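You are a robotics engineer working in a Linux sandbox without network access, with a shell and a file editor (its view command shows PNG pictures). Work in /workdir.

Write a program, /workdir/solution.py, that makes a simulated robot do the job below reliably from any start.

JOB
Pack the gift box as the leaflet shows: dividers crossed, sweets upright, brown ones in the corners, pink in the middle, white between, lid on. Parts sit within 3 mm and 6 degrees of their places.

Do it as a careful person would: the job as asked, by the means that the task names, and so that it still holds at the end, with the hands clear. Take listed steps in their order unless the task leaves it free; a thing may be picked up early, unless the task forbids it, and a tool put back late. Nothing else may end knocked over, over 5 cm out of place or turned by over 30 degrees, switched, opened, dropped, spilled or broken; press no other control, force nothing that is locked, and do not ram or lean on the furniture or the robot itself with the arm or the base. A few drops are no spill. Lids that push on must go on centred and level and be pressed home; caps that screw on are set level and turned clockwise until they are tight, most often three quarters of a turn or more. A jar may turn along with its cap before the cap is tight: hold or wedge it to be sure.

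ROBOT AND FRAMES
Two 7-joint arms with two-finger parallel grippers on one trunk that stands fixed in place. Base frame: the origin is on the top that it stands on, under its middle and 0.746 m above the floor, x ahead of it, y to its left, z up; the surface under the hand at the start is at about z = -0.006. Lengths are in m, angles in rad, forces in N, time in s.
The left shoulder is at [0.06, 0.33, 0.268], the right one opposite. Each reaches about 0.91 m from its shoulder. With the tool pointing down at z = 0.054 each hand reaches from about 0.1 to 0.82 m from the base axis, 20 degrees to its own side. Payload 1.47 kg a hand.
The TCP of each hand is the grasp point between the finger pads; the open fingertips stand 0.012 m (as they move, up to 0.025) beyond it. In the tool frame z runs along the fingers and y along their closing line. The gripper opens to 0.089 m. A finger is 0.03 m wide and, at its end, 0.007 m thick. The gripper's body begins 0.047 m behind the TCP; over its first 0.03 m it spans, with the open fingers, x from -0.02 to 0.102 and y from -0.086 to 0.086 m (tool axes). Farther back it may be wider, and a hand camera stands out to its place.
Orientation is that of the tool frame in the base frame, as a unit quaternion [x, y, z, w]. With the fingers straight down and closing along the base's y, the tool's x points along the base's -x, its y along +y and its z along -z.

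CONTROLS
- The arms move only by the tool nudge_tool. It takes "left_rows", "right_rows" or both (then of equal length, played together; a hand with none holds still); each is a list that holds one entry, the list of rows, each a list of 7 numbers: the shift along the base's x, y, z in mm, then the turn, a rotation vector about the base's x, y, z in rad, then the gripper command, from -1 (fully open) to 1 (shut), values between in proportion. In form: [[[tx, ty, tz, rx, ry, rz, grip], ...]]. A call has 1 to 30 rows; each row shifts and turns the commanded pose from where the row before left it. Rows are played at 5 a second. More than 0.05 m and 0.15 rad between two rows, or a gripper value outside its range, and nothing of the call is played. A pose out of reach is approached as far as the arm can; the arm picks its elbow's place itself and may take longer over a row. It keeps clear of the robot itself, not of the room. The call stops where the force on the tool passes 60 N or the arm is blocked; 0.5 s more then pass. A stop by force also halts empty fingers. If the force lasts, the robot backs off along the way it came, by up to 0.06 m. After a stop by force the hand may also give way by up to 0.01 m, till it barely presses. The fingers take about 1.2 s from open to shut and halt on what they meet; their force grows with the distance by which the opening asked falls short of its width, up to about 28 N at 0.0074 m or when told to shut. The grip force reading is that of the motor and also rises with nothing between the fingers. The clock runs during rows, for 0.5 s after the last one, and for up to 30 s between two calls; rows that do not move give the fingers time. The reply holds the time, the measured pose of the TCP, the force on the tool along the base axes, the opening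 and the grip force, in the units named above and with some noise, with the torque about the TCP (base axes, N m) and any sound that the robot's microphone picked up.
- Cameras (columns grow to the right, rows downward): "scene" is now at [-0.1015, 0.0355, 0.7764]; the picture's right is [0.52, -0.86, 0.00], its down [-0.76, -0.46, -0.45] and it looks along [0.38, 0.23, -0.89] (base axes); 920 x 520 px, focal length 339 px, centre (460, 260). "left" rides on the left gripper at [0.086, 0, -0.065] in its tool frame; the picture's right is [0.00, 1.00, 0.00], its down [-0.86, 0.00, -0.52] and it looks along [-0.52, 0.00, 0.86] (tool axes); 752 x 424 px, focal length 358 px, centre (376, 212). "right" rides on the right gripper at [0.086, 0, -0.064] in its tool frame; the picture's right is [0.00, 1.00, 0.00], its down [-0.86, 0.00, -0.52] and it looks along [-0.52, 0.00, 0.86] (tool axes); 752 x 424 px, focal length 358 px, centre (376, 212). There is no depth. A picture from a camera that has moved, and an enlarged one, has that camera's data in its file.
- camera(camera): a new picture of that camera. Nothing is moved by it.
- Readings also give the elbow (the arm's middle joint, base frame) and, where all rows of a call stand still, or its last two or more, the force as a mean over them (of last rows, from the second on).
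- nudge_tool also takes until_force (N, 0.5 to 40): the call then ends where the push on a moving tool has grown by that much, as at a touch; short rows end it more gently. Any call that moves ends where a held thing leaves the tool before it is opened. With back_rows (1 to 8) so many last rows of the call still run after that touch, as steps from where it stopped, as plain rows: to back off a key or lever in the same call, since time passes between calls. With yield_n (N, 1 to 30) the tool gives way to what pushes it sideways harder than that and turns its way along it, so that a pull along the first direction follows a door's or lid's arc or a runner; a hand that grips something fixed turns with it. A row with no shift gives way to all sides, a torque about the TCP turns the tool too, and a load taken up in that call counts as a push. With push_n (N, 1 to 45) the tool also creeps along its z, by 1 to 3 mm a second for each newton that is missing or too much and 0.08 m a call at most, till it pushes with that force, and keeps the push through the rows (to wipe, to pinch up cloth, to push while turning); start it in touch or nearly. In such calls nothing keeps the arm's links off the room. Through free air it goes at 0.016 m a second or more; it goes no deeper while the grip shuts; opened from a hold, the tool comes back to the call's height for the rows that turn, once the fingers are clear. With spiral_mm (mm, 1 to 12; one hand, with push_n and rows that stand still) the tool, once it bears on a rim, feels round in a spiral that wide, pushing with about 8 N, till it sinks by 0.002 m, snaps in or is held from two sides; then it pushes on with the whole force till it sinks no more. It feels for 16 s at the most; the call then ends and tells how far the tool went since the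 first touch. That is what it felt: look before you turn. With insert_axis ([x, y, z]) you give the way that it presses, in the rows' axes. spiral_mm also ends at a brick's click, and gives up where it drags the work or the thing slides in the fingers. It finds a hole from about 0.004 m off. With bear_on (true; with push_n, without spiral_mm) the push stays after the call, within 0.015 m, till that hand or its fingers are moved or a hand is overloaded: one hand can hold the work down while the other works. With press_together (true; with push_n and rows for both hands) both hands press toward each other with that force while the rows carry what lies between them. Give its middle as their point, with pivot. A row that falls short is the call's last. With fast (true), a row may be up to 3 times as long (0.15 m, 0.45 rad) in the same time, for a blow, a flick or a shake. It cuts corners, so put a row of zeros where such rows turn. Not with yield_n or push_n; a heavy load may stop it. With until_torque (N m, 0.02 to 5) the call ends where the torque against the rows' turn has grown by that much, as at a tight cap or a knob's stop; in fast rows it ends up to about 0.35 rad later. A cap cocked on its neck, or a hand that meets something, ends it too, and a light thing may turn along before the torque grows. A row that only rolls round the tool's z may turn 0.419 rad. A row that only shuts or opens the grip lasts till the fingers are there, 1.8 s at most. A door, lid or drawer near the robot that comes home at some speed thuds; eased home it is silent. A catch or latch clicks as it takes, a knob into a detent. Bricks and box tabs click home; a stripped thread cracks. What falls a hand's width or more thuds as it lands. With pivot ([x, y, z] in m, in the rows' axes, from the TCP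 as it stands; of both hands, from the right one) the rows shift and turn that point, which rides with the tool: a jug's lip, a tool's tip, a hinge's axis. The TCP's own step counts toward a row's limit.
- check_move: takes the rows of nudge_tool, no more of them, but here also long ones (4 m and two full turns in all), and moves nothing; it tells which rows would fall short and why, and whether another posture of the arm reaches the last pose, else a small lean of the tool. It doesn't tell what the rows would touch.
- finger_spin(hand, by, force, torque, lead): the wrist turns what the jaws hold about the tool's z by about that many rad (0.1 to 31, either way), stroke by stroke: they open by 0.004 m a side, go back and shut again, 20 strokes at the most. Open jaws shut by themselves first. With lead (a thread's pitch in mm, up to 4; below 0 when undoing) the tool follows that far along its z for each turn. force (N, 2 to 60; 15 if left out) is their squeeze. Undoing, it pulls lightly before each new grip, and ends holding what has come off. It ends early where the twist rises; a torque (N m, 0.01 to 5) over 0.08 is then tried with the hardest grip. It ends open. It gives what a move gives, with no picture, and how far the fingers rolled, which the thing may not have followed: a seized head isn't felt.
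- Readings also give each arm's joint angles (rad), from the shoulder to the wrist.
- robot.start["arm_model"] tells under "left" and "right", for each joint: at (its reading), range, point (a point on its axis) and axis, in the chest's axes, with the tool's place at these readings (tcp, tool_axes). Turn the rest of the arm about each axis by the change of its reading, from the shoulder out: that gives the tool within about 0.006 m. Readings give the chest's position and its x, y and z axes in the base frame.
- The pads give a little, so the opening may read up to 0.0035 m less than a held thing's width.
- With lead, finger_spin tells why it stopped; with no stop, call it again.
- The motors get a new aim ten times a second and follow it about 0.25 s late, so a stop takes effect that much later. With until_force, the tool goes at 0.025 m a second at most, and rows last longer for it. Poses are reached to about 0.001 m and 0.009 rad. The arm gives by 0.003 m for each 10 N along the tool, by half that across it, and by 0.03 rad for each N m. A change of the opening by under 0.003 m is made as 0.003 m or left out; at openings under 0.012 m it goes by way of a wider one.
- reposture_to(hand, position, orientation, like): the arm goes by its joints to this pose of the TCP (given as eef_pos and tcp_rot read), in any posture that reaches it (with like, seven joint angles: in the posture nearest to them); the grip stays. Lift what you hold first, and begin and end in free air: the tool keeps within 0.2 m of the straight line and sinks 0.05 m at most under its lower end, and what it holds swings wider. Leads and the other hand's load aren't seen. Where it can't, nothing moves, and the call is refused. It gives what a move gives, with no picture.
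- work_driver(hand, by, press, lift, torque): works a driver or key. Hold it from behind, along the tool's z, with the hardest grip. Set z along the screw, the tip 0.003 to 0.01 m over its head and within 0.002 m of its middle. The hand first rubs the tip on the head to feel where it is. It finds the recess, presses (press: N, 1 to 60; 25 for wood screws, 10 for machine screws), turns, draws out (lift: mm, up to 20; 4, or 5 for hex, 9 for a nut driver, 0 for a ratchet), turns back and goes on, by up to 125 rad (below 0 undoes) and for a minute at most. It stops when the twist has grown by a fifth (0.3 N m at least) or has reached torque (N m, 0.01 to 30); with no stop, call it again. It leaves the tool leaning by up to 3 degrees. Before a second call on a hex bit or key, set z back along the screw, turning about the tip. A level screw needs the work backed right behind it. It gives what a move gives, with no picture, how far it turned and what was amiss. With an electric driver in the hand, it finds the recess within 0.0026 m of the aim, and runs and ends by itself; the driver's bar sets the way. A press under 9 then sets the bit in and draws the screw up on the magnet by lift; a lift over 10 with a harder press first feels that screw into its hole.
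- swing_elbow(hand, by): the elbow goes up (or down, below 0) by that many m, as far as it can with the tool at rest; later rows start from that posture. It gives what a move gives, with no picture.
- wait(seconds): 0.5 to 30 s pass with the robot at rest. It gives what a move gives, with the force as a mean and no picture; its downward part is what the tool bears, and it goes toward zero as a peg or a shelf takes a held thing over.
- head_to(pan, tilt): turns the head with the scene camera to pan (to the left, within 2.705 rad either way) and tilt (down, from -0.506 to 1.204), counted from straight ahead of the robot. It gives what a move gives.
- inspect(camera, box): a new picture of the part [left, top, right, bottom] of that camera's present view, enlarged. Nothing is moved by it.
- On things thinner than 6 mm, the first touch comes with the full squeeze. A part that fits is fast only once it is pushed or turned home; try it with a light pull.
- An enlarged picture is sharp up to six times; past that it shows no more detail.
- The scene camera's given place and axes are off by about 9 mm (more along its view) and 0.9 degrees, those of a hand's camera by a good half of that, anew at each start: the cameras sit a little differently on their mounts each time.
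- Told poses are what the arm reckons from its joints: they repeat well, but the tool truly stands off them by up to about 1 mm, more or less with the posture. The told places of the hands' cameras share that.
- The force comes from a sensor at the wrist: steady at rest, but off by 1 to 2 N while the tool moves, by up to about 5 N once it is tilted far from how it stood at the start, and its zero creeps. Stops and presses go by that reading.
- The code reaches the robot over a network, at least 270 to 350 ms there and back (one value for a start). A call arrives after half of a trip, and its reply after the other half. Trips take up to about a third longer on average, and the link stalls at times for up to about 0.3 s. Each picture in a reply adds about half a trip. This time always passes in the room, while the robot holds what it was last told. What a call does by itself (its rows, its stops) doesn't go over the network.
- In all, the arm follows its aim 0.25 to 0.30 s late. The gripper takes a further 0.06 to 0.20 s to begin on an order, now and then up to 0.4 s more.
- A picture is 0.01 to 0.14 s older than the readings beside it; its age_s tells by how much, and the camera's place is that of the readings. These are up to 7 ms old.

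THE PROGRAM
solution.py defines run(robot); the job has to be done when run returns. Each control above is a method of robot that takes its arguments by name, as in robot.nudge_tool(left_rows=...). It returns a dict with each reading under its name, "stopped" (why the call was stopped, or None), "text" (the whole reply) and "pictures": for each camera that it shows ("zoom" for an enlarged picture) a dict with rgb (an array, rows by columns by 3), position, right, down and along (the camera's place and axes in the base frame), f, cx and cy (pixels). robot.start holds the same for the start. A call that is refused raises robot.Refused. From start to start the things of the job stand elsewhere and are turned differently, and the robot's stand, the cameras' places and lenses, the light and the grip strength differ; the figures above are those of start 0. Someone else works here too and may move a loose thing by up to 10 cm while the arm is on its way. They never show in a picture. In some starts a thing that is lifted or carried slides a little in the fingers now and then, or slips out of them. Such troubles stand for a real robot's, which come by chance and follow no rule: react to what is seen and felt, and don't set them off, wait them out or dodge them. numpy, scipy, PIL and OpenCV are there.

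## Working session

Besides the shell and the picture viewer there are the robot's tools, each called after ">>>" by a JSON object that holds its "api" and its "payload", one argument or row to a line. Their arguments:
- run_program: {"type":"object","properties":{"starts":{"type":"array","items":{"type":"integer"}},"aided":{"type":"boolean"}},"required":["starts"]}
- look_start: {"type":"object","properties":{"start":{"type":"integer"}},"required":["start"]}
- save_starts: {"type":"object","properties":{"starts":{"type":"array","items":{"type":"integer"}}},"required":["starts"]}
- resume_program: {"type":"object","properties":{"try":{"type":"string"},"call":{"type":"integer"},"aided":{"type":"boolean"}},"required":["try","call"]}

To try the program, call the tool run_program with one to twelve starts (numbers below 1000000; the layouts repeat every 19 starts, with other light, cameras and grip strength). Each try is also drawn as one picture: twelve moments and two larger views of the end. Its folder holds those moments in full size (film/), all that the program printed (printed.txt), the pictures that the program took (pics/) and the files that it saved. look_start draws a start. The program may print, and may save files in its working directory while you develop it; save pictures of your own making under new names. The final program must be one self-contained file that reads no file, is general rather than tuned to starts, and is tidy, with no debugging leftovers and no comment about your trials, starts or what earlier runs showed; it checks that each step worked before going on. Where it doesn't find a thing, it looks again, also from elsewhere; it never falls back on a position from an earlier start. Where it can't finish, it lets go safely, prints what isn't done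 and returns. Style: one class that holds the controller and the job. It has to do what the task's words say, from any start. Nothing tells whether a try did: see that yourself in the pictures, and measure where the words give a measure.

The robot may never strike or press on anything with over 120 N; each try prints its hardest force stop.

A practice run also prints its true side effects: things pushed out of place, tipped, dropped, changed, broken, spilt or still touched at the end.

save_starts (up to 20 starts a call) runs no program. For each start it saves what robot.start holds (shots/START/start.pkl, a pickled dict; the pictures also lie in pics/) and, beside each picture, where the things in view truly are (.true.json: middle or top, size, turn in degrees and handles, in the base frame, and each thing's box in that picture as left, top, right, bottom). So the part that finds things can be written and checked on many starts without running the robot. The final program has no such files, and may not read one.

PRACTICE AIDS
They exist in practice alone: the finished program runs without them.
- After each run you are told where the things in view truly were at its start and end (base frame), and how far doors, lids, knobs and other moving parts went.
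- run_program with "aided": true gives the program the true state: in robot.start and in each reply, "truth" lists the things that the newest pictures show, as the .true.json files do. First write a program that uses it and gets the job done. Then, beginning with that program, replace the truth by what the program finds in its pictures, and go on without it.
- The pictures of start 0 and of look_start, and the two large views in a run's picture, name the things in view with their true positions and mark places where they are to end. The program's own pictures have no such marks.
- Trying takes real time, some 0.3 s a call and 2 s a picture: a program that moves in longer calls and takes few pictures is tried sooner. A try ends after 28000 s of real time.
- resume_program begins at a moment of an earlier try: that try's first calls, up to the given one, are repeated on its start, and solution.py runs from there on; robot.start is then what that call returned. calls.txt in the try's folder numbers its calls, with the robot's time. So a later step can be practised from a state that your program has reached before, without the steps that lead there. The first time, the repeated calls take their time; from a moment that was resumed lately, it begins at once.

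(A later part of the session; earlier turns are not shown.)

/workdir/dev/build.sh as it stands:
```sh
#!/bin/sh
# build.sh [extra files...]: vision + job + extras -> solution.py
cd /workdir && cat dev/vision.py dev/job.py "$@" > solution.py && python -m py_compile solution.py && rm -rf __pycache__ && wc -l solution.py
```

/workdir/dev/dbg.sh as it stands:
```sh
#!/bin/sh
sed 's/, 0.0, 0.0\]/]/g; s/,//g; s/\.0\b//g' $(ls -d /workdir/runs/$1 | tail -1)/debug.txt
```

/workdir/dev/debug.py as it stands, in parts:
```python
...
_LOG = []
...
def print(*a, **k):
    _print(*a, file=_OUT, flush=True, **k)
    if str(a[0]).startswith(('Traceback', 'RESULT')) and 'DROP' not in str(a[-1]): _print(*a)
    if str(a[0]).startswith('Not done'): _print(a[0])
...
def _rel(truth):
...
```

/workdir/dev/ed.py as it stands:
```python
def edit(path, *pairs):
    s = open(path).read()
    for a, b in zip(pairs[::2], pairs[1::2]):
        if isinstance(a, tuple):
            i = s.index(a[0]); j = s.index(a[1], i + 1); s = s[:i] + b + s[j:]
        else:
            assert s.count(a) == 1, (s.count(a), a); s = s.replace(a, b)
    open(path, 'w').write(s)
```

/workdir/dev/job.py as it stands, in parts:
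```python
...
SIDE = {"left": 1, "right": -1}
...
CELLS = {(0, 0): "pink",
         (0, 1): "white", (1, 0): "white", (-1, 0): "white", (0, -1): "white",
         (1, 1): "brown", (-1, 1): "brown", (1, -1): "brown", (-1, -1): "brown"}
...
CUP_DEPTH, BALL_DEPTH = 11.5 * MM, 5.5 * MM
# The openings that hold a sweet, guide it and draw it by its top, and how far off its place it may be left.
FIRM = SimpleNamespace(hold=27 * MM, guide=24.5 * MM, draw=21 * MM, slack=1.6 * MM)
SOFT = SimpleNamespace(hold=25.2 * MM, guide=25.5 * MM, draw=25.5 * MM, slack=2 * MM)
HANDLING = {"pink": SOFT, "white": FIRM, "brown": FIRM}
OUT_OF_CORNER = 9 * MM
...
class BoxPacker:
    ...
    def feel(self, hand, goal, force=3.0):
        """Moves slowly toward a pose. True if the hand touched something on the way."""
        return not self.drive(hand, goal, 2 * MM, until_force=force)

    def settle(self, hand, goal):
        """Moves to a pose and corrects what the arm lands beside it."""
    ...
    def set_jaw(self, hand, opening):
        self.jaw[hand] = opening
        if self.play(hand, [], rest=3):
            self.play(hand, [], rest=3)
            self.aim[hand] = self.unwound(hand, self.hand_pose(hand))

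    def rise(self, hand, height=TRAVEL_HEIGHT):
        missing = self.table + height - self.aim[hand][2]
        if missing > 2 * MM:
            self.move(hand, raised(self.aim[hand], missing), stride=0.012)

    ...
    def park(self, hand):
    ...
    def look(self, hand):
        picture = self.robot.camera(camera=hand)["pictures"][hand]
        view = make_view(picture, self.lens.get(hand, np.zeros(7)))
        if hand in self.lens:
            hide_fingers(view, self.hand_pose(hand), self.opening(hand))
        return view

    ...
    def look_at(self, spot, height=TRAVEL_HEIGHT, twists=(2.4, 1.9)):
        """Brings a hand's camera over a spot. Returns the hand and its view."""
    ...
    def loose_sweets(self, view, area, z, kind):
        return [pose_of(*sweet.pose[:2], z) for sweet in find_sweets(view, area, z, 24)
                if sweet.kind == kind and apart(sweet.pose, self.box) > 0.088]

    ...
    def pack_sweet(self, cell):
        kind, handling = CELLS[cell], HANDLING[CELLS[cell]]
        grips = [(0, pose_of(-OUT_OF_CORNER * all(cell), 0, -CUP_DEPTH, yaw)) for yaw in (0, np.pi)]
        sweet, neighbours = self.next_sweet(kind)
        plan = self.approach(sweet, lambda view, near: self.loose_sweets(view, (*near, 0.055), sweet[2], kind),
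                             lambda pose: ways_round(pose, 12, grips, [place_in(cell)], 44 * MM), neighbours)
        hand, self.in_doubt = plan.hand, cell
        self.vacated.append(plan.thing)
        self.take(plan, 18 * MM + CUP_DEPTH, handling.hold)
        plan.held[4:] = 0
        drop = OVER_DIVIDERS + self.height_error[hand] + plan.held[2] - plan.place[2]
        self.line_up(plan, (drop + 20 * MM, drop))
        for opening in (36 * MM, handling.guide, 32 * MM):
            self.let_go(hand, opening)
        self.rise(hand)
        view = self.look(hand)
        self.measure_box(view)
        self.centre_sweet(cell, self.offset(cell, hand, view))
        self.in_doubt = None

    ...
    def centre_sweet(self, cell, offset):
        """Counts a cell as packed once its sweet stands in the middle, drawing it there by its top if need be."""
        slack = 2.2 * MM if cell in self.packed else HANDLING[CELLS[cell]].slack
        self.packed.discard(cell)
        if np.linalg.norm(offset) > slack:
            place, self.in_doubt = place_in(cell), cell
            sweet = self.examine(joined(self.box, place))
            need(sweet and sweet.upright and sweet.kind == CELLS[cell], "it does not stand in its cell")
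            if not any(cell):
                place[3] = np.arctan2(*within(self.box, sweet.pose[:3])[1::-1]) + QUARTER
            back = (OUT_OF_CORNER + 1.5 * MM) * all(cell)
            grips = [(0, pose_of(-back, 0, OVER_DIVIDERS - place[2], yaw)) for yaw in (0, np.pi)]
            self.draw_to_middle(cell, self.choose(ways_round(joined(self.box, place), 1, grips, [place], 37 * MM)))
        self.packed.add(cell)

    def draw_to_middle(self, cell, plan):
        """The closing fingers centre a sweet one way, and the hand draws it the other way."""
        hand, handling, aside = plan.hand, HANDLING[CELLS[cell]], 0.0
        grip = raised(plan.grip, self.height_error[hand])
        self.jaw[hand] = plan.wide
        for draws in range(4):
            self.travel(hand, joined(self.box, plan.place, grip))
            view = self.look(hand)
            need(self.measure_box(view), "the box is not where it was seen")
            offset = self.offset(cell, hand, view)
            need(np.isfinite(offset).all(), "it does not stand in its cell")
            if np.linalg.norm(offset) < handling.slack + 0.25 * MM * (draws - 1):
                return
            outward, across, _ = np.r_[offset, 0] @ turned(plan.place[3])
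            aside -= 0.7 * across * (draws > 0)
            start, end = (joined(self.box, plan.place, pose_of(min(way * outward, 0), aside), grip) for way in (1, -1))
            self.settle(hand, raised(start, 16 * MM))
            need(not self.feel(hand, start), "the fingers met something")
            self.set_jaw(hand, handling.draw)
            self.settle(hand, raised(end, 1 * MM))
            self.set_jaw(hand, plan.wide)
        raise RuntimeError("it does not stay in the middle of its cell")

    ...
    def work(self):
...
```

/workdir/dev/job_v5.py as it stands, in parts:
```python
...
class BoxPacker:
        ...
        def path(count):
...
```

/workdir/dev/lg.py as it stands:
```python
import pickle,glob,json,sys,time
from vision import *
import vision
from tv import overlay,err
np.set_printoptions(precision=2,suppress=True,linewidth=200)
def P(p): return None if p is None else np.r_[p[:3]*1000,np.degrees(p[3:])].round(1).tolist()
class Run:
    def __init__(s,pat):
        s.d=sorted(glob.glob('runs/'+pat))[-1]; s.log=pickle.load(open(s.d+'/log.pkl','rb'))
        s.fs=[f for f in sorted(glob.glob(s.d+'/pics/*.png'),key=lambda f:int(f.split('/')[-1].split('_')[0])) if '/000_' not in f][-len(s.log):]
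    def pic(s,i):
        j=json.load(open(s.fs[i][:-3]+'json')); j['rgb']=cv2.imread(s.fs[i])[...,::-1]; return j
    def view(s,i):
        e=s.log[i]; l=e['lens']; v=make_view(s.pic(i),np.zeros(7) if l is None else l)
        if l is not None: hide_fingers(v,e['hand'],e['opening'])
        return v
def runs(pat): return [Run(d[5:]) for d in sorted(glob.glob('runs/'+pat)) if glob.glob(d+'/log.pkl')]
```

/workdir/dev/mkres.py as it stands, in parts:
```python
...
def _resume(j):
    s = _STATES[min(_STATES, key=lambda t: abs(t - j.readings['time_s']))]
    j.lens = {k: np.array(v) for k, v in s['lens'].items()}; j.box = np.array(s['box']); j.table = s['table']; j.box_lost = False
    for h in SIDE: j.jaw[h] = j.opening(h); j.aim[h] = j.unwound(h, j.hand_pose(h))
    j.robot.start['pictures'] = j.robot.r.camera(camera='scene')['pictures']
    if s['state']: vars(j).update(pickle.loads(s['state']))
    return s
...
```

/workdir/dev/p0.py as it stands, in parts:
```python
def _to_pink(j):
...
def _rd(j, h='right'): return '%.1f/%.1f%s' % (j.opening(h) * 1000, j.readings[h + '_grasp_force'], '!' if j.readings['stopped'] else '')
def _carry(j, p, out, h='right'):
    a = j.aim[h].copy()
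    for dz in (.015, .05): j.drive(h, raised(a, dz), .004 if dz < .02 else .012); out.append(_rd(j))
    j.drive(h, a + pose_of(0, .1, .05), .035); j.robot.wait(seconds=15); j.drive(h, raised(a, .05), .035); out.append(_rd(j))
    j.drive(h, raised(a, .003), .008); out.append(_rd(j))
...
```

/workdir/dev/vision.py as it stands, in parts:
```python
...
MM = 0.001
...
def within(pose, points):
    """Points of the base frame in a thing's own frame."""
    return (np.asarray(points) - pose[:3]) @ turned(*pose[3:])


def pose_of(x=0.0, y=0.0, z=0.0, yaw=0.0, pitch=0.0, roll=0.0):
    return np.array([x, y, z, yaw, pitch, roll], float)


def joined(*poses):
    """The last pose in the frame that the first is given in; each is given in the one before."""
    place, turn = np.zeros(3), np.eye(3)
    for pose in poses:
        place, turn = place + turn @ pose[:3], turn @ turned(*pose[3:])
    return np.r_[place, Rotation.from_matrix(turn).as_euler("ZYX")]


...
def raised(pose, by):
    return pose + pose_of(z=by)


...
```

```bash
cd /workdir && for x in 197:492 202:465 195:427 207:203; do echo == $x; dev/dbg.sh 070_start${x%:*} | grep -v "look \|TRUTH" | grep -B9 "call ${x#*:} the fingers" | cut -c1-130; done
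```

```text
== 197:492
  OFFSET pack_sweet (-1 -1) [0. 2.] hand [1.4 1.4]
>> centre_sweet [(-1 -1)] call 477 t 908.9
  examined ('brown' [224.2 2 16.6 0] 0.6 6) None
  plan left [224.3 -0.4 16.3 -137.6] [-10.5 0 6.9 180] [-48 -48 20.6 -135]
>> draw_to_middle [(-1 -1)] call 486 t 917.9
    fit measure_box BOX [274.4 45.6 -4.4 -2.6] d [0 0.3 -0.1 -0] 0.67
  OFFSET draw_to_middle (-1 -1) [0. 2.] hand [1.4 1.4]
    settle [0.4 0.4 0.2 -0.3 -0 0.1] jaw 37.7/0.1
   touch call 492 [0.6 0.1 2.5] [0 -0.8 0.3] [0.14 0.02 0.02]
RESULT trouble pack_sweet [(-1 -1)] call 492 the fingers met something
== 202:465
  OFFSET pack_sweet (-1 -1) [1.8 1.3] hand [ 2.1 -0.4]
>> centre_sweet [(-1 -1)] call 451 t 873.2
  examined ('brown' [274.5 20.1 21.7 0] 0.63 8) None
  plan left [273.4 18.9 20.8 -139.9] [-10.5 0 6.9 180] [-48 -48 20.6 -135]
>> draw_to_middle [(-1 -1)] call 460 t 882.7
    fit measure_box BOX [325.2 62.5 1 -4.8] d [-0.1 -0.2 0.7 0] 0.69
  OFFSET draw_to_middle (-1 -1) [1.8 1.3] hand [ 2.1 -0.4]
    settle [0.1 0.4 0.4 -0 -0 -0.3] jaw 36.7/0.1
   touch call 465 [-0.1 -0.4 3] [0 -0.6 -0.2] [0.1 0.04 0]
RESULT trouble pack_sweet [(-1 -1)] call 465 the fingers met something
== 195:427
  OFFSET pack_sweet (-1 1) [-2.8  1.3] hand [-2.8 -1.1]
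>> centre_sweet [(-1 1)] call 413 t 822.8
  examined ('brown' [263.3 100.2 20.4 0] 0.56 6) None
  plan right [265.4 99 19.6 131.2] [-10.5 0 6.9 180] [-48 48 20.6 135]
>> draw_to_middle [(-1 1)] call 422 t 831.7
    fit measure_box BOX [310.3 47.9 -0.9 -3.9] d [0.3 0 0.1 -0] 0.82
  OFFSET draw_to_middle (-1 1) [-2.5  1.3] hand [-2.7 -0.9]
    settle [0.2 0.4 0.1 0.2 0.1 -0] jaw 36.9/0.2
   touch call 427 [-0.1 1 1.3] [0 -0.1 0] [0.02 0.01 -0.02]
RESULT trouble pack_sweet [(-1 1)] call 427 the fingers met something
== 207:203
    fit measure_box BOX [230.3 52.2 -7.7 10.5] d [-0.4 0.6 -0.3 -0.2] 0.87
    settle [0.6 -0.1 0.3 -0 0.2 0] jaw 40.7/0
   touch call 187 [0 0.2 6.1] [-0.3 -0.2 0.8] [0.04 -0.03 0]
>> pack_sweet [(0 0)] call 187 t 400.4
  plan right [333.5 -283.9 13.5 -30] [-0 0 -11.5 0] [0 0 20.6 0]
  plan right [328.4 -279.9 13.5 -30] [-0 0 -11.5 0] [0 0 20.6 0]
>> take [] call 197 t 420.2
    settle [0.3 0.2 -0.2 -0.3 0 0.1] jaw 44/0.1
    jaw 25.2 -> 24.8/0.1
RESULT trouble pack_sweet [(0 0)] call 203 the fingers closed on nothing
```

```bash
cd /workdir && dev/dbg.sh 070_start207 | grep -v "look \|TRUTH\|settle" | grep -A16 "call 203 the fingers" | cut -c1-130; for d in runs/070_*; do echo -n "$(basename $d): "; grep "jaw 21.0 ->\|jaw 25.5 ->" $d/debug.txt | sed 's/ *jaw //; s/\.0 -> /:/; s/ -> /:/' | tr '\n' ' '; echo; done
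cat > /tmp/e3.py <<'E'
import sys; sys.path.insert(0,'dev')
from ed import edit
P='dev/job.py'
edit(P, '''        """The closing fingers centre a sweet one way, and the hand draws it the other way."""
        hand, handling, aside = plan.hand, HANDLING[CELLS[cell]], 0.0
''', '''        """Pinches a sweet above the dividers and moves it over. In a corner the fingers have little room."""
        hand, handling, room = plan.hand, HANDLING[CELLS[cell]], (2 if all(cell) else 7) * MM
''', '''            aside -= 0.7 * across * (draws > 0)
            start, end = (joined(self.box, plan.place, pose_of(min(way * outward, 0), aside), grip) for way in (1, -1))
''', '''            start, end = (joined(self.box, plan.place, pose_of(min(x, 0), y), grip)
                          for x, y in ((outward, np.clip(across, -room, room)), (-outward, 0)))
''', "[place], 37 * MM)", "[place], 32 * MM)", "for opening in (36 * MM, handling.guide, 32 * MM)", "for opening in (35 * MM, handling.guide, 32 * MM)")
E
python /tmp/e3.py
cat > dev/p2.py <<'E'
def _main(j):
    h = 'right'; plan = _to_pink(j); p = plan.thing; out = []
    j.settle(h, raised(p, -CUP_DEPTH)); j.set_jaw(h, SOFT.hold); out.append(_rd(j))
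    _carry(j, p, out); j.set_jaw(h, .035); out.append('|')
    for k in range(3):
        j.rise(h); j.jaw[h] = .032
        f = j.loose_sweets(j.look(h), (*p[:2], .03), p[2], 'pink')
        if not f: break
        q = np.r_[f[0][:2], p[2:]]; out.append('[%.1f %.1f]' % tuple(within(p, q[:3])[:2] * 1000))
        s = raised(q, .0069); j.settle(h, raised(s, .016)); j.feel(h, s)
        j.set_jaw(h, _ASK); out.append(_rd(j))
        p = joined(q, pose_of(0, .004 * (-1) ** k)); j.settle(h, raised(p, .0079)); out.append(_rd(j))
        j.set_jaw(h, .032)
    j.rise(h); f = j.loose_sweets(j.look(h), (*p[:2], .03), p[2], 'pink')
    if f: out.append('[%.1f %.1f]' % tuple(within(p, f[0][:3])[:2] * 1000))
    print('RESULT', *out); j.park(h); j.robot.head_to(pan=2.7, tilt=-.5)
_ASK = .0225
E
dev/build.sh dev/debug.py dev/p0.py dev/p2.py
```

```text
RESULT trouble pack_sweet [(0 0)] call 203 the fingers closed on nothing
>> recover [] call 203 t 433.1
    jaw 44 -> 44/0
>> check_sweets [] call 205 t 437.4
    fit measure_box BOX [230.2 51.7 -7.9 10.5] d [-0.1 -0.5 -0.4 0] 0.84
>> stand_up [] call 208 t 441.8
  examined None None
    fit measure_box BOX [230.2 51.8 -7.6 10.5] d [0 0.1 -0.2 -0] 0.84
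>> pack_sweet [(0 0)] call 219 t 455.4
>> stand_up [] call 223 t 467.8
  examined ('pink' [305.2 -258.6 14.1 0] 0.61 6) None
  plan left [305.2 -258.6 14.1 0] [-0 0 -11.5 0] [0 0 20.6 0]
  plan left [305.5 -258.6 14.1 0] [-0 0 -11.5 0] [0 0 20.6 0]
>> take [] call 242 t 506.1
    jaw 25.2 -> 29.2/8.6
>> line_up [] call 249 t 521
    fit measure_box BOX [230.6 52.2 -7.5 10.5] d [0.4 0.4 -0.1 0] 0.81
070_start192: 25.5:25.2/0.1 21:24.1/6.0 
070_start194: 25.5:25.3/0.0 21:23.2/3.8 21:23.9/6.3 21:23.7/4.0 21:23.7/5.5 
070_start195: 25.5:25.5/0.0 21:23.6/4.2 
070_start197: 25.5:25.2/0.3 21:24.8/7.5 21:22.9/3.6 
070_start198: 25.5:25.4/0.3 21:24.2/7.1 
070_start199: 25.5:25.6/0.3 21:23.2/5.4 21:22.7/4.0 21:23.2/3.5 21:22.4/2.7 
070_start200: 25.5:25.7/0.0 21:23.1/5.6 21:23.6/4.7 21:24.5/7.7 
070_start201: 25.5:26.0/0.7 25.5:25.6/0.1 25.5:24.8/0.2 25.5:26.0/0.5 25.5:25.2/0.3 25.5:25.2/0.3 25.5:25.2/0.0 25.5:25.2/0.0 25.5:25.2/0.2 21:23.1/4.2 21:24.8/8.8 21:22.0/3.5 21:22.4/3.9 21:22.7/5.9 21:22.0/27.6 21:22.4/3.9 21:22.7/4.0 21:22.7/3.4 21:23.7/6.5 21:23.7/6.3 21:22.0/2.5 21:24.1/5.9 
070_start202: 25.5:25.5/0.0 21:25.3/7.9 
070_start205: 25.5:25.6/0.0 21:22.0/2.3 21:22.8/2.8 21:21.6/3.0 
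070_start206: 25.5:25.9/0.2 25.5:25.9/0.3 21:23.8/6.5 
070_start207: 25.5:25.2/0.4 
1763 solution.py
```

>>> {"api": "run_program", "payload": {
  "starts": [47,37,41,3,60,79,22,18,201],
  "aided": true
}}

```text
start 47: the program ran to its end; ended at 157 s after 69 calls; force stops 0; side effects: none; picture: runs/071_start47/film.png
truly, at the start (base frame, m): 
truly, at the end (base frame, m): 
RESULT 27.2/5.3 27.2/6.0 27.2/6.3 27.2/5.7 27.2/5.5 | [-0.0 -0.3] 22.4/0.5 22.4/0.1 [0.7 0.2] 22.4/0.0 22.4/0.1 [0.1 1.6] 22.4/0.0 22.4/0.1 [0.6 -1.1]

start 37: the program ran to its end; ended at 161 s after 71 calls; force stops 0; side effects: none; picture: runs/071_start37/film.png
truly, at the start (base frame, m): 
truly, at the end (base frame, m): 
RESULT 27.1/3.7 27.1/3.5 27.1/3.7 27.1/4.1 27.1/4.2 | [2.3 0.6] 22.4/0.0 22.4/0.0 [0.4 -0.5] 22.4/0.0 22.4/0.2 [-0.3 1.0] 22.4/0.2 22.4/0.0 [0.2 -0.9]

start 41: the program ran to its end; ended at 163 s after 72 calls; force stops 0; side effects: none; picture: runs/071_start41/film.png
truly, at the start (base frame, m): 
truly, at the end (base frame, m): 
RESULT 27.8/4.4 27.4/4.2 27.4/4.7 27.4/3.6 27.4/4.4 | [1.5 0.5] 22.6/0.4 22.6/0.1 [-0.1 0.1] 22.9/0.6 22.6/0.1 [0.2 0.9] 22.6/0.5 22.6/0.1 [-0.5 0.4]

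start 3: the program ran to its end; ended at 165 s after 73 calls; force stops 0; side effects: none; picture: runs/071_start3/film.png
truly, at the start (base frame, m): 
truly, at the end (base frame, m): 
RESULT 27.9/5.5 27.9/5.9 27.9/6.0 27.9/5.7 27.9/6.0 | [1.2 1.6] 22.8/0.0 22.8/0.1 [-0.0 -0.0] 22.8/0.1 22.8/0.1 [0.5 0.3] 23.1/0.4 22.8/0.0 [0.3 -0.4]

start 60: the program ran to its end; ended at 164 s after 73 calls; force stops 0; side effects: none; picture: runs/071_start60/film.png
truly, at the start (base frame, m): 
truly, at the end (base frame, m): 
RESULT 27.6/5.0 27.6/4.5 27.6/4.7 27.6/4.7 27.6/4.9 | [1.8 0.1] 22.9/0.6 22.9/0.1 [-0.3 0.1] 22.9/0.2 22.9/0.0 [0.3 0.4] 22.9/0.0 22.9/0.1 [-0.0 -0.0]

start 79: the program ran to its end; ended at 167 s after 76 calls; force stops 0; side effects: none; picture: runs/071_start79/film.png
truly, at the start (base frame, m): 
truly, at the end (base frame, m): 
RESULT 28.1/5.0 28.1/5.5 28.1/5.0 28.1/5.1 28.1/4.8 | [2.0 0.4] 22.8/0.0 22.8/0.0 [0.1 -0.4] 22.8/0.0 22.8/0.0 [-0.3 1.0] 22.8/0.0 22.8/0.0 [-0.2 -0.5]

start 22: the program ran to its end; ended at 158 s after 69 calls; force stops 0; side effects: none; picture: runs/071_start22/film.png
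truly, at the start (base frame, m): 
truly, at the end (base frame, m): 
RESULT 28.3/7.3 28.3/6.9 28.3/6.5 28.3/6.2 28.3/7.2 | [1.2 0.1] 22.4/0.0 22.4/0.2 [-0.0 -0.0] 22.4/0.1 22.4/0.1 [-0.3 1.0] 22.4/0.2 22.4/0.1 [0.2 -0.6]

start 18: the program ran to its end; ended at 160 s after 70 calls; force stops 0; side effects: none; picture: runs/071_start18/film.png
truly, at the start (base frame, m): 
truly, at the end (base frame, m): gift box middle [0.334, 0.046, 0.019], turned -76.0 degrees; chocolate sweet middle [0.244, -0.112, 0.018], turned 122.0 degrees; chocolate sweet middle [0.219, -0.171, 0.018], turned 169.0 degrees; chocolate sweet middle [0.194, -0.23, 0.018], turned -144.0 degrees; chocolate sweet middle [0.303, -0.137, 0.018], turned -97.0 degrees; coconut sweet middle [0.278, -0.196, 0.018], turned -50.0 degrees; coconut sweet middle [0.253, -0.255, 0.018], turned -3.0 degrees; coconut sweet middle [0.362, -0.162, 0.018], turned 44.0 degrees; coconut sweet middle [0.337, -0.221, 0.018], turned 91.0 degrees; strawberry sweet middle [0.313, -0.281, 0.018], turned 136.0 degrees; gift box lid middle [0.511, 0.436, 0.019], turned -163.0 degrees; spiked wheel middle [0.216, -0.918, 0.006], turned -27.0 degrees
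RESULT 26.6/5.1 26.6/4.6 26.6/4.2 26.6/4.1 26.6/4.1 | [1.9 -0.2] 22.7/0.2 22.7/0.2 [0.2 -2.7] 22.0/0.3 22.0/0.1 [1.0 0.7] 22.7/0.1 22.7/0.3 [0.9 -1.6]

start 201: the program ran to its end; ended at 165 s after 72 calls; force stops 0; side effects: none; picture: runs/071_start201/film.png
truly, at the start (base frame, m): gift box middle [0.401, 0.03, 0.012], turned -92.0 degrees; gold divider middle [0.28, 0.204, 0.009], turned -85.0 degrees; gold divider middle [0.325, 0.208, 0.009], turned -85.0 degrees; gold divider middle [0.369, 0.212, 0.009], turned -85.0 degrees; gold divider middle [0.414, 0.216, 0.009], turned -85.0 degrees; chocolate sweet middle [0.203, -0.156, 0.011], turned 157.0 degrees; chocolate sweet middle [0.216, -0.218, 0.011], turned -156.0 degrees; chocolate sweet middle [0.23, -0.281, 0.011], turned -109.0 degrees; chocolate sweet middle [0.265, -0.142, 0.011], turned -62.0 degrees; coconut sweet middle [0.279, -0.205, 0.011], turned -15.0 degrees; coconut sweet middle [0.292, -0.267, 0.011], turned 32.0 degrees; coconut sweet middle [0.328, -0.129, 0.011], turned 79.0 degrees; coconut sweet middle [0.341, -0.191, 0.011], turned 126.0 degrees; strawberry sweet middle [0.355, -0.254, 0.011], turned 173.0 degrees; gift box lid middle [0.428, 0.399, 0.012], turned 169.0 degrees; steel sweet tray middle [0.279, -0.205, -0.004], turned -78.0 degrees
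truly, at the end (base frame, m): gift box middle [0.401, 0.03, 0.012], turned -92.0 degrees; gold divider middle [0.325, 0.208, 0.009], turned -85.0 degrees; gold divider middle [0.369, 0.212, 0.009], turned -85.0 degrees; gold divider middle [0.414, 0.216, 0.009], turned -85.0 degrees; chocolate sweet middle [0.203, -0.156, 0.011], turned 157.0 degrees; chocolate sweet middle [0.216, -0.218, 0.011], turned -156.0 degrees; chocolate sweet middle [0.23, -0.281, 0.011], turned -109.0 degrees; chocolate sweet middle [0.265, -0.142, 0.011], turned -62.0 degrees; coconut sweet middle [0.279, -0.205, 0.011], turned -15.0 degrees; coconut sweet middle [0.292, -0.267, 0.011], turned 32.0 degrees; coconut sweet middle [0.328, -0.129, 0.011], turned 79.0 degrees; coconut sweet middle [0.341, -0.191, 0.011], turned 126.0 degrees; strawberry sweet middle [0.356, -0.251, 0.011], turned 172.0 degrees; gift box lid middle [0.428, 0.399, 0.012], turned 169.0 degrees; spiked wheel middle [0.398, -0.956, -0.001], turned -19.0 degrees
RESULT 29.3/8.1 29.3/8.4 29.3/8.9 29.3/8.3 29.3/7.8 | [0.4 -0.1] 23.1/0.6 23.1/0.6 [-0.0 -0.0] 23.1/1.7 23.1/1.8 [-0.2 -0.4] 23.1/1.0 23.1/0.4 [0.4 -0.7]
```

```bash
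cd /workdir; cat > /tmp/e4.py <<'E'
import sys; sys.path.insert(0,'dev')
from ed import edit
P='dev/job.py'
edit(P, '''# The openings that hold a sweet, guide it and draw it by its top, and how far off its place it may be left.
FIRM = SimpleNamespace(hold=27 * MM, guide=24.5 * MM, draw=21 * MM, slack=1.6 * MM)
SOFT = SimpleNamespace(hold=25.2 * MM, guide=25.5 * MM, draw=25.5 * MM, slack=2 * MM)
''', '''# The openings that hold a sweet by its cup and draw it by its top, and how far off its place it may be left.
FIRM = SimpleNamespace(hold=27 * MM, draw=21 * MM, slack=1.6 * MM)
SOFT = SimpleNamespace(hold=25.2 * MM, draw=22.5 * MM, slack=1.8 * MM)
''', "(35 * MM, handling.guide, 32 * MM)", "(35 * MM, 24.5 * MM, 32 * MM)")
E
python /tmp/e4.py; cat dev/x3.py; cat > dev/x4.py <<'E'
def _main(j):
    _resume(j); j.work()
    h = 'right'; j.look_at(j.box, .12); print('RESULT', _rel(_LOG[-1]['truth']))
    for h in SIDE: j.park(h)
    j.robot.head_to(pan=2.7, tilt=-.5)
E
cd dev && python mkres.py 070_start201:183; cd ..; ls dev/res.py dev/dev 2>/dev/null
```

```text
def _main(j):
    s = _resume(j)
    if not s['state']:
        j.dividers_in = 4; j.trouble = 'x'; j.vacated = [pose_of(*c[:2], j.tray_level()) for c in s['V']]
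    j.work()
dev/res.pyTraceback (most recent call last):
  File "/workdir/dev/mkres.py", line 16, in <module>
    open('dev/res.py','w').write('''
    ~~~~^^^^^^^^^^^^^^^^^^
FileNotFoundError: [Errno 2] No such file or directory: 'dev/res.py'
```

```bash
cd /workdir && python dev/mkres.py 070_start201:183 && dev/build.sh dev/debug.py dev/res.py dev/x4.py
```

```text
runs/070_start201 183
1735 solution.py
```

>>> {"api": "resume_program", "payload": {
  "try": "070_start201",
  "call": 183,
  "aided": true
}}

```text
start 201: the program ran to its end; ended at 1193 s after 429 calls; force stops 0; side effects: none; picture: runs/072_start201/film.png
truly, at the start (base frame, m): gift box middle [0.401, 0.03, 0.012], turned -92.0 degrees; gold divider middle [0.28, 0.204, 0.009], turned -85.0 degrees; gold divider middle [0.325, 0.208, 0.009], turned -85.0 degrees; gold divider middle [0.369, 0.212, 0.009], turned -85.0 degrees; gold divider middle [0.414, 0.216, 0.009], turned -85.0 degrees; chocolate sweet middle [0.203, -0.156, 0.011], turned 157.0 degrees; chocolate sweet middle [0.216, -0.218, 0.011], turned -156.0 degrees; chocolate sweet middle [0.23, -0.281, 0.011], turned -109.0 degrees; chocolate sweet middle [0.265, -0.142, 0.011], turned -62.0 degrees; coconut sweet middle [0.279, -0.205, 0.011], turned -15.0 degrees; coconut sweet middle [0.292, -0.267, 0.011], turned 32.0 degrees; coconut sweet middle [0.328, -0.129, 0.011], turned 79.0 degrees; coconut sweet middle [0.341, -0.191, 0.011], turned 126.0 degrees; strawberry sweet middle [0.355, -0.254, 0.011], turned 173.0 degrees; gift box lid middle [0.428, 0.399, 0.012], turned 169.0 degrees; steel sweet tray middle [0.279, -0.205, -0.004], turned -78.0 degrees
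truly, at the end (base frame, m): gift box middle [0.456, 0.011, 0.012], turned -92.0 degrees; gold divider middle [0.431, 0.011, 0.007], turned -92.0 degrees; gold divider middle [0.479, 0.01, 0.007], turned -92.0 degrees; gold divider middle [0.455, 0.034, 0.007], turned -2.0 degrees; chocolate sweet middle [0.505, 0.058, 0.011], turned -123.0 degrees; chocolate sweet middle [0.41, 0.06, 0.011], turned -81.0 degrees; coconut sweet middle [0.456, 0.058, 0.011], turned 74.0 degrees; coconut sweet middle [0.504, 0.01, 0.011], turned 153.0 degrees; strawberry sweet middle [0.454, 0.01, 0.011], turned -156.0 degrees; gift box lid middle [0.454, 0.012, 0.036], turned 178.0 degrees; spiked wheel middle [0.398, -0.956, -0.001], turned -19.0 degrees
RESULT divi 1.3 z4; divi 1.0 z4; divi 2.1 z4 t180; divi 1.2 z4 t180; choc 0.7 z4; choc 1.4 z4; choc 1.0 z4; choc 0.7 z4; coco 1.0 z4; coco 1.3 z4; coco 1.9 z4; coco 0.7 z4; stra 2.2 z4; lid 2.2 z24
```

```bash
cd /workdir && dev/dbg.sh 072_start201 | grep "OFFSET\|>> draw\|TRUTH\|jaw 2[12]\|measure_box" | cut -c1-150 | sed 's/divi.*t180;//; s/fit measure_box BOX//; s/OFFSET //' | awk '/^ *\[/{last=$0; next} {print $0, last; last=""}' | tr -s ' '; dev/dbg.sh 072_start201 | grep -A40 ">> press_lid" | grep -v look | cut -c1-120 | head -16
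```

```text
 TRUTH divi 1.6 z4 t180 [450.8 11.8 -8 -1.4] d [0.6 -0.3 0.3 -0.2] 0.85
 pack_sweet (0 0) [-0.9 -1.2] hand [-0.9 -1.2] [451.1 12.5 -8 -1.5] d [-0.1 0.7 0.3 -0] 0.86
 TRUTH stra 1.4 z4 
 pack_sweet (0 1) [-4. 2.2] hand [2.3 4. ] [453.4 12.6 -8.1 -2.1] d [2.5 -0.4 0.2 -0.6] 0.84
>> draw_to_middle [(0 1)] call 77 t 556.8 
 draw_to_middle (0 1) [-4. 2.2] hand [2.2 4. ] [453.7 12.9 -8.1 -2.1] d [0.3 0.3 0.2 -0] 0.84
 jaw 21 -> 24.1/7.2 
 draw_to_middle (0 1) [0.3 0.5] hand [ 0.5 -0.3] [453.5 12.8 -7.8 -2.1] d [-0.2 -0.2 0.5 -0] 0.85
 TRUTH coco 0.3 z4; stra 2.2 z4 
 pack_sweet (1 0) [0.8 0.5] hand [0.8 0.5] [454.1 12.5 -8 -2.1] d [-0 0.4 0.3 -0] 0.83
 TRUTH coco 0.3 z4; coco 0.7 z4; stra 2.2 z4 
 pack_sweet (-1 0) [1.3 0.9] hand [1.3 0.9] [454.3 12.2 -7.8 -2.1] d [-0.3 -0.3 0.5 0] 0.72
 TRUTH coco 1.6 z4; coco 0.3 z4; coco 0.7 z4; stra 2.2 z4 
 pack_sweet (0 -1) [-0.6 0.4] hand [0.4 0.6] [453.7 13 -7.8 -2.1] d [-0 0.1 0.5 -0] 0.76
 TRUTH coco 1.6 z4; coco 1.3 z4; coco 0.3 z4; coco 0.7 z4; stra 1.4 z4 
 pack_sweet (1 1) [-2.5 0. ] hand [-1.8 1.8] [453.9 12 -8.5 -1.9] d [-0.2 -0.1 -0.2 -0] 0.82
>> draw_to_middle [(1 1)] call 230 t 836.7 
 draw_to_middle (1 1) [-2.5 0. ] hand [-1.8 1.8] [453.9 11.8 -8.5 -1.9] d [-0 -0.2 -0.2 0] 0.81
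 jaw 21 -> 23.1/5.7 
 draw_to_middle (1 1) [0. 1.] hand [0.7 0.7] [453.8 11.9 -8.7 -1.9] d [-0.1 0.1 -0.4 0] 0.8
 TRUTH choc 0.8 z4; coco 1.6 z4; coco 0.3 z4; coco 1.7 z4; coco 0.7 z4; stra 1.4 z4 
 pack_sweet (-1 1) [ 0.5 -0.5] hand [0.7 0. ] [454.6 11.4 -7.7 -2] d [0.3 -0.2 0.6 0] 0.74
 TRUTH choc 0.8 z4; choc 0.5 z4; coco 1.6 z4; coco 0.3 z4; coco 1.7 z4; coco 0.7 z4; stra 
 pack_sweet (1 -1) [ 1.5 -1. ] hand [1.8 0.3] [454.3 11.6 -8.1 -2.1] d [0 -0.2 0.2 -0] 0.8
>> draw_to_middle [(1 -1)] call 308 t 970.7 
 draw_to_middle (1 -1) [ 1.5 -1. ] hand [1.8 0.4] [454 11.7 -8.2 -2] d [-0.4 0.1 0.1 0] 0.79
 jaw 21 -> 23.7/6.5 
 draw_to_middle (1 -1) [-0.8 0. ] hand [-0.5 -0.5] [454.3 11.8 -8.1 -2.1] d [0.3 0 0.2 -0] 0.8
 TRUTH choc 1.4 z4; choc 0.8 z4; choc 0.5 z4; coco 1.6 z4; coco 0.3 z4; coco 1.7 z4; coco 
 pack_sweet (-1 -1) [-2.5 -0.8] hand [-2.3 1.2] [453.9 12.5 -8.6 -1.8] d [-0.1 0 -0.3 0.1] 0.67
>> draw_to_middle [(-1 -1)] call 365 t 1071.7 
 draw_to_middle (-1 -1) [-2.5 -0.8] hand [-2.3 1.2] [454.1 12.4 -8.9 -1.8] d [0.2 -0.1 -0.6 0] 0.7
 jaw 21 -> 23.1/4.2 
 draw_to_middle (-1 -1) [0.5 0.3] hand [ 0.5 -0.2] [454.1 12.5 -8.5 -1.8] d [-0 0.1 -0.2 0] 0.7
 TRUTH choc 1.4 z4; choc 1.4 z4; choc 0.8 z4; choc 0.7 z4; coco 1.6 z4; coco 0.3 z4; c 
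 check_sweets (-1 -1) [0.8 0.5] hand [ 0.4 -0.8] [453.5 12.1 -8.9 -1.9] d [-0 -0 -0.6 0] 0.77
 check_sweets (-1 0) [0.9 0.9] hand [ 0.7 -1.1] 
 check_sweets (-1 1) [0.5 0.3] hand [ 0.2 -0.5] 
 check_sweets (0 -1) [-0.9 0. ] hand [0.2 0.8] 
 check_sweets (0 0) [-1.3 -1.3] hand [-1. 1.5] 
 check_sweets (0 1) [-1.2 0.2] hand [0.4 1.1] 
 check_sweets (1 -1) [-1.8 0. ] hand [0.3 1.7] 
 check_sweets (1 0) [0.1 0.5] hand [ 0.5 -0.2] 
 check_sweets (1 1) [-0.3 0.8] hand [0.8 0.1] 
 TRUTH choc 0.7 z4; choc 1.4 z4; choc 1 z4; choc 0.7 z4; coco 1 z4; coco 1.3 z4; coco 1. 
>> press_lid [] call 406 t 1145.5
    fit measure_lid LID [0.8 0.4 -23.6 -0.2 0.2 0.2] d [0.5 0.4 -0.6 0.1 0.2 0.1] 0.96
    settle [0.1 0 -0.4 0.3 0.4 -0.2] jaw 37.6/18.1
    fit measure_lid LID [0.7 0.4 -23.4 -0.2 -0.1 0.1] d [-0.1 0 0.2 -0 -0.2 -0] 0.96
    settle [0 0.4 0.4 0.2 0.1 -0.2] jaw 37.6/18.1
   touch call 414 [0.2 0.3 16.9] [-1.2 0 0.9] [-0.03 -0.1 0.02]
    fit measure_lid LID [1.3 0.3 -23.4 -0.2 -0.2 0.2] d [0.6 -0.1 0 0 -0.1 0.1] 0.99
   touch call 416 [0.9 0.3 16.6] [-1.1 0 1.5] [-0.09 -0.04 0.05]
    fit measure_lid LID [0.6 0.5 -23.3 -0.2 -0.1 0.3] d [-0.6 0.2 0.1 -0 0 0.1] 0.98
    jaw 60 -> 60.5/0.1
    fit put_lid LID [0.4 -0.1 23.1 90.1 0.3 -0] d [0.4 -0.1 -0.4 0.1 0.3 -0] 0.99
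   TRUTH divi 1.3 z4; divi 1 z4; divi 2.1 z4 t180; divi 1.2 z4 t180; choc 0.7 z4; choc 1.4 z4; choc 1 z4; choc 0.7 z4; c
RESULT divi 1.3 z4; divi 1 z4; divi 2.1 z4 t180; divi 1.2 z4 t180; choc 0.7 z4; choc 1.4 z4; choc 1 z4; choc 0.7 z4; coc
END t 1189.9 calls 428
```

```bash
cd /workdir && grep -c ">> press_lid" runs/070_*/debug.txt | sed 's/runs.070_start//; s/.debug.txt//' | tr '\n' ' '; echo; dev/dbg.sh 070_start198 | grep -v "look \|TRUTH" | sed -n '/pack_divider \[1\]/,/call 317/p' | grep -v "settle.*jaw 2.[0-9]" | cut -c1-140 | head -100
```

```text
192:1 194:1 195:1 197:1 198:1 199:1 200:1 201:1 202:1 205:2 206:1 207:1 
>> pack_divider [1] call 67 t 153.1
>> take_from_rack [True] call 67 t 153.1
   check ['right_rows'] right hand would fall short: row 14 15 16 (row 14: the arm would meet the other arm; short by 0.054 m and 0.017 rad;
   check ['right_rows'] right hand would fall short: row 14 15 16 (row 14: the arm would meet the other arm; short by 0.012 m and 0 rad; ano
   check ['right_rows'] right hand would fall short: row 13 14 15 16 (row 13: the arm would meet the other arm; short by 0.011 m and 0 rad; 
   check ['right_rows'] right hand would fall short: row 14 15 16 (row 14: the arm would meet the other arm; short by 0.011 m and 0 rad; ano
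   check ['right_rows'] right hand would fall short: row 14 15 16 (row 14: the arm would meet the other arm; short by 0.062 m and 0.017 rad;
  plan right [184.7 248.7 11.7 -100.5] [0 0 3 0 28.6 0] [-24 0 15 270]
   check ['right_rows'] right hand would fall short: row 1 2 3 (row 1: the arm would meet the other arm; short by 0.008 m and 0.262 rad; ano
  plan right [197.8 237.7 11.7 -100.4] [0 0 -2 0 14.3 0] [-24 0 15 270]
>> take [0] call 84 t 184
    settle [-0.1 -0.4 0.6 0.1 0.2 0.2] jaw 19.9/0.1
    jaw 0 -> 2.3/21.8
    fit pack_divider DIV [-4.1 0.1 0.8 0.3 -14.5 0] d [-0.4 0.1 0 0.3] 0.53
>> line_up [] call 92 t 198.8
    fit measure_box BOX [309.8 13.9 -5.8 -33.4] d [-0.5 -1 -0.5 0] 0.92
    fit measure_box BOX [310.1 13.8 -5.6 -33.4] d [0.2 -0 -0.3 -0] 0.91
>> lower_in ['right'] call 105 t 217.8
   touch call 106 [-0.1 -0.1 40.8] [0.2 0.6 0.9] [-0.07 0.05 -0.02]
   touch call 109 [0.3 0.5 40.5] [-0.1 0.2 1.4] [-0.11 0.09 -0.04]
   touch call 114 [0.8 0.5 40.4] [0 0.7 1.2] [-0.15 0.05 -0.04]
   touch call 120 [-0.2 0.3 40.5] [-0.1 0.1 1.1] [-0.08 0.05 -0.03]
   touch call 123 [0 -0.2 40.4] [0 0.6 0.8] [-0.12 0.04 -0.04]
   touch call 129 [0.2 -0.1 40.9] [0 0.2 0.3] [-0.03 -0.01 -0.02]
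   touch call 133 [-0.1 0.1 39.8] [-0.2 0.5 1.2] [-0.12 0.03 -0.04]
   touch call 139 [-0.4 -0.7 39.7] [0.1 0 1] [-0.06 0.05 -0.02]
   touch call 145 [0.1 -0.7 39.5] [-0.1 0.3 0.6] [-0.04 0.02 -0.04]
   touch call 149 [0.2 0 39.4] [-0.3 0.7 1] [-0.12 0.03 -0.05]
   touch call 152 [0.1 -0.3 39.4] [0.1 0.5 0.3] [-0.05 0.02 -0.03]
   touch call 156 [0.1 0.3 38.8] [0.3 0.3 1] [-0.07 0.09 -0.03]
   touch call 161 [-0.2 0.1 39.7] [-0.3 0.3 1.2] [-0.09 0 -0.04]
   touch call 164 [0 -0.7 38.9] [0.1 0.7 1.1] [-0.09 0.04 -0.04]
   touch call 170 [-0.7 -0.4 38.9] [0.3 0.5 1] [-0.07 0.05 -0.02]
   touch call 173 [-0.1 0.4 38.7] [0.2 0.7 1.1] [-0.08 0.02 -0.02]
   touch call 179 [-0.2 -0.2 38.9] [0.3 0.6 0.7] [-0.09 0.07 -0.02]
   touch call 182 [-0.1 0 38.8] [0.3 0.6 0.7] [-0.07 0.04 -0.02]
   touch call 185 [-0.2 0.1 38.7] [0.5 0.4 0.7] [-0.05 0.05 -0.01]
RESULT trouble pack_divider [1] call 185 it does not go into its guides
>> recover [] call 185 t 334.2
>> lower_in ['right'] call 191 t 344.8
   touch call 192 [-0 0.9 7.2] [0.1 0 1.2] [0 0.01 -0.01]
   touch call 193 [0.5 1.8 6.2] [-0.6 -1.2 7.9] [0.36 -0.02 0.01]
    jaw 20 -> 19.9/0
>> pack_divider [1] call 196 t 356.4
>> fallen_divider [True] call 196 t 356.4
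>> strays [] call 196 t 356.4
  strays [([287.5 224.6 11.2 81.2 -4.4 0.8] 0.83) ([194.8 216.5 56 78.4 -57.5 2.7] 0.31)]
>> strays [] call 202 t 363.5
  strays []
>> strays [] call 208 t 373.7
   check ['right_rows'] right hand would fall short: row 1 2 3 4 5 (row 1: the arm would meet the other arm; short by 0.008 m and 0.122 rad;
   FELL call 210 right hand out of reach approached as far as the arm can: row 4 (row 4: the arm would meet the other arm; short by 0.011 m 
   FELL call 211 right hand out of reach approached as far as the arm can: row 1 (row 1: the arm would meet the other arm; short by 0.01 m a
   FELL call 212 right hand out of reach approached as far as the arm can: row 1 (row 1: the arm would meet the other arm; short by 0.01 m a
   SHORT call 212 right [185.3 246 134.7 -32.5] [244.3 227.6 134.7 11.3 -0.2 -0.1]
   check ['right_rows'] right hand would fall short: row 1 2 3 (row 1: the arm would meet the other arm; short by 0.019 m and 0.122 rad; no 
   FELL call 215 right hand out of reach approached as far as the arm can: row 1 (row 1: the arm would meet the other arm; short by 0.002 m 
   FELL call 216 right hand out of reach approached as far as the arm can: row 1 (row 1: the arm would meet the other arm; short by 0.002 m 
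   FELL call 217 right hand out of reach approached as far as the arm can: row 1 (row 1: the arm would meet the other arm; short by 0.002 m 
   SHORT call 217 right [210.5 246.1 134.7 -147.1] [244.3 227.6 134.7 11.3 -0.2 -0.1]
  strays [([240.4 368 66.8 66.2 46.7 -18.2] 0.54) ([226.9 369.2 103.9 30.3 59.3 -37.6] 0.48) ([317.7 191.2 23.5 -16.2 53.4 91.9] 0.4)]
>> strays [] call 218 t 383
   check ['right_rows'] right hand would fall short: row 1 2 3 4 5 (row 1: the arm would meet the other arm; short by 0.054 m and 0.419 rad;
   FELL call 220 right hand out of reach approached as far as the arm can: row 1 (row 1: the arm would meet the other arm; short by 0.016 m 
   FELL call 221 right hand out of reach approached as far as the arm can: row 1 (row 1: the arm would meet the other arm; short by 0.016 m 
   FELL call 222 right hand out of reach approached as far as the arm can: row 1 (row 1: the arm would meet the other arm; short by 0.016 m 
   SHORT call 222 right [227.8 376.3 134.7 -33.3] [244.3 227.6 134.7 11.3 -0.2 -0.1]
   check ['right_rows'] right hand would fall short: row 1 2 3 4 (row 1: the arm would meet the other arm; short by 0.068 m and 0.244 rad; n
   FELL call 225 right hand out of reach approached as far as the arm can: row 1 (row 1: the arm would meet the other arm; short by 0.007 m 
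   FELL call 226 right hand out of reach approached as far as the arm can: row 1 (row 1: the arm would meet the other arm; short by 0.007 m 
   FELL call 227 right hand out of reach approached as far as the arm can: row 1 (row 1: the arm would meet the other arm; short by 0.007 m 
   SHORT call 227 right [253.1 376 134.7 -147.9] [244.3 227.6 134.7 11.3 -0.2 -0.1]
  strays [([195.6 229.8 22.4 -96 26.8 0.5] 0.84) ([316.8 220.9 33.3 -109.6 -11.5 69.7] 0.77) ([263.1 432.1 63.1 -154.7 -19.8 -78.4] 0.65) ([
>> pick_up_divider [] call 228 t 392.7
  plan left [195.6 229.8 22.4 84 -26.8 -0] [-60 0 -6 0] [-24 0 15 90]
>> take [] call 234 t 417.1
    settle [-0.7 -0.4 -0.1 0.1 -0 -0.2] jaw 19.9/0
   touch call 239 [-0.3 -0.3 15.1] [-0.1 -0.3 0.1] [0.07 -0.03 -0.02]
RESULT trouble pack_divider [1] call 239 the fingers met something
>> recover [] call 239 t 426.2
>> pack_divider [1] call 240 t 428.6
>> fallen_divider [True] call 240 t 428.6
>> strays [] call 240 t 428.6
  strays [([333.2 214.8 11.7 79.7 -0 -8.6] 0.57)]
>> strays [] call 246 t 435.6
  strays []
>> strays [] call 252 t 446.3
  strays [([289.3 222 12.2 -100.4 0.1 11.9] 0.58)]
>> strays [] call 258 t 455.9
  strays []
>> strays [] call 264 t 466.3
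  strays []
>> take_from_rack [True] call 270 t 475.9
   check ['right_rows'] right hand would fall short: row 14 15 16 17 (row 14: the arm would meet the other arm; short by 0.055 m and 0.017 r
   check ['right_rows'] right hand would fall short: row 14 15 16 (row 14: the arm would meet the other arm; short by 0.012 m and 0 rad; ano
   check ['right_rows'] right hand would fall short: row 13 14 15 16 (row 13: the arm would meet the other arm; short by 0.015 m and 0 rad; 
   check ['right_rows'] right hand would fall short: row 14 15 16 (row 14: the arm would meet the other arm; short by 0.011 m and 0 rad; ano
   check ['right_rows'] right hand would fall short: row 14 15 16 (row 14: the arm would meet the other arm; short by 0.073 m and 0.017 rad;
  plan right [185.3 248.4 11.7 -100.5] [0 0 3 0 28.6 0] [-24 0 15 270]
   check ['right_rows'] right hand would fall short: row 1 2 3 (row 1: the arm would meet the other arm; short by 0.008 m and 0.262 rad; ano
```

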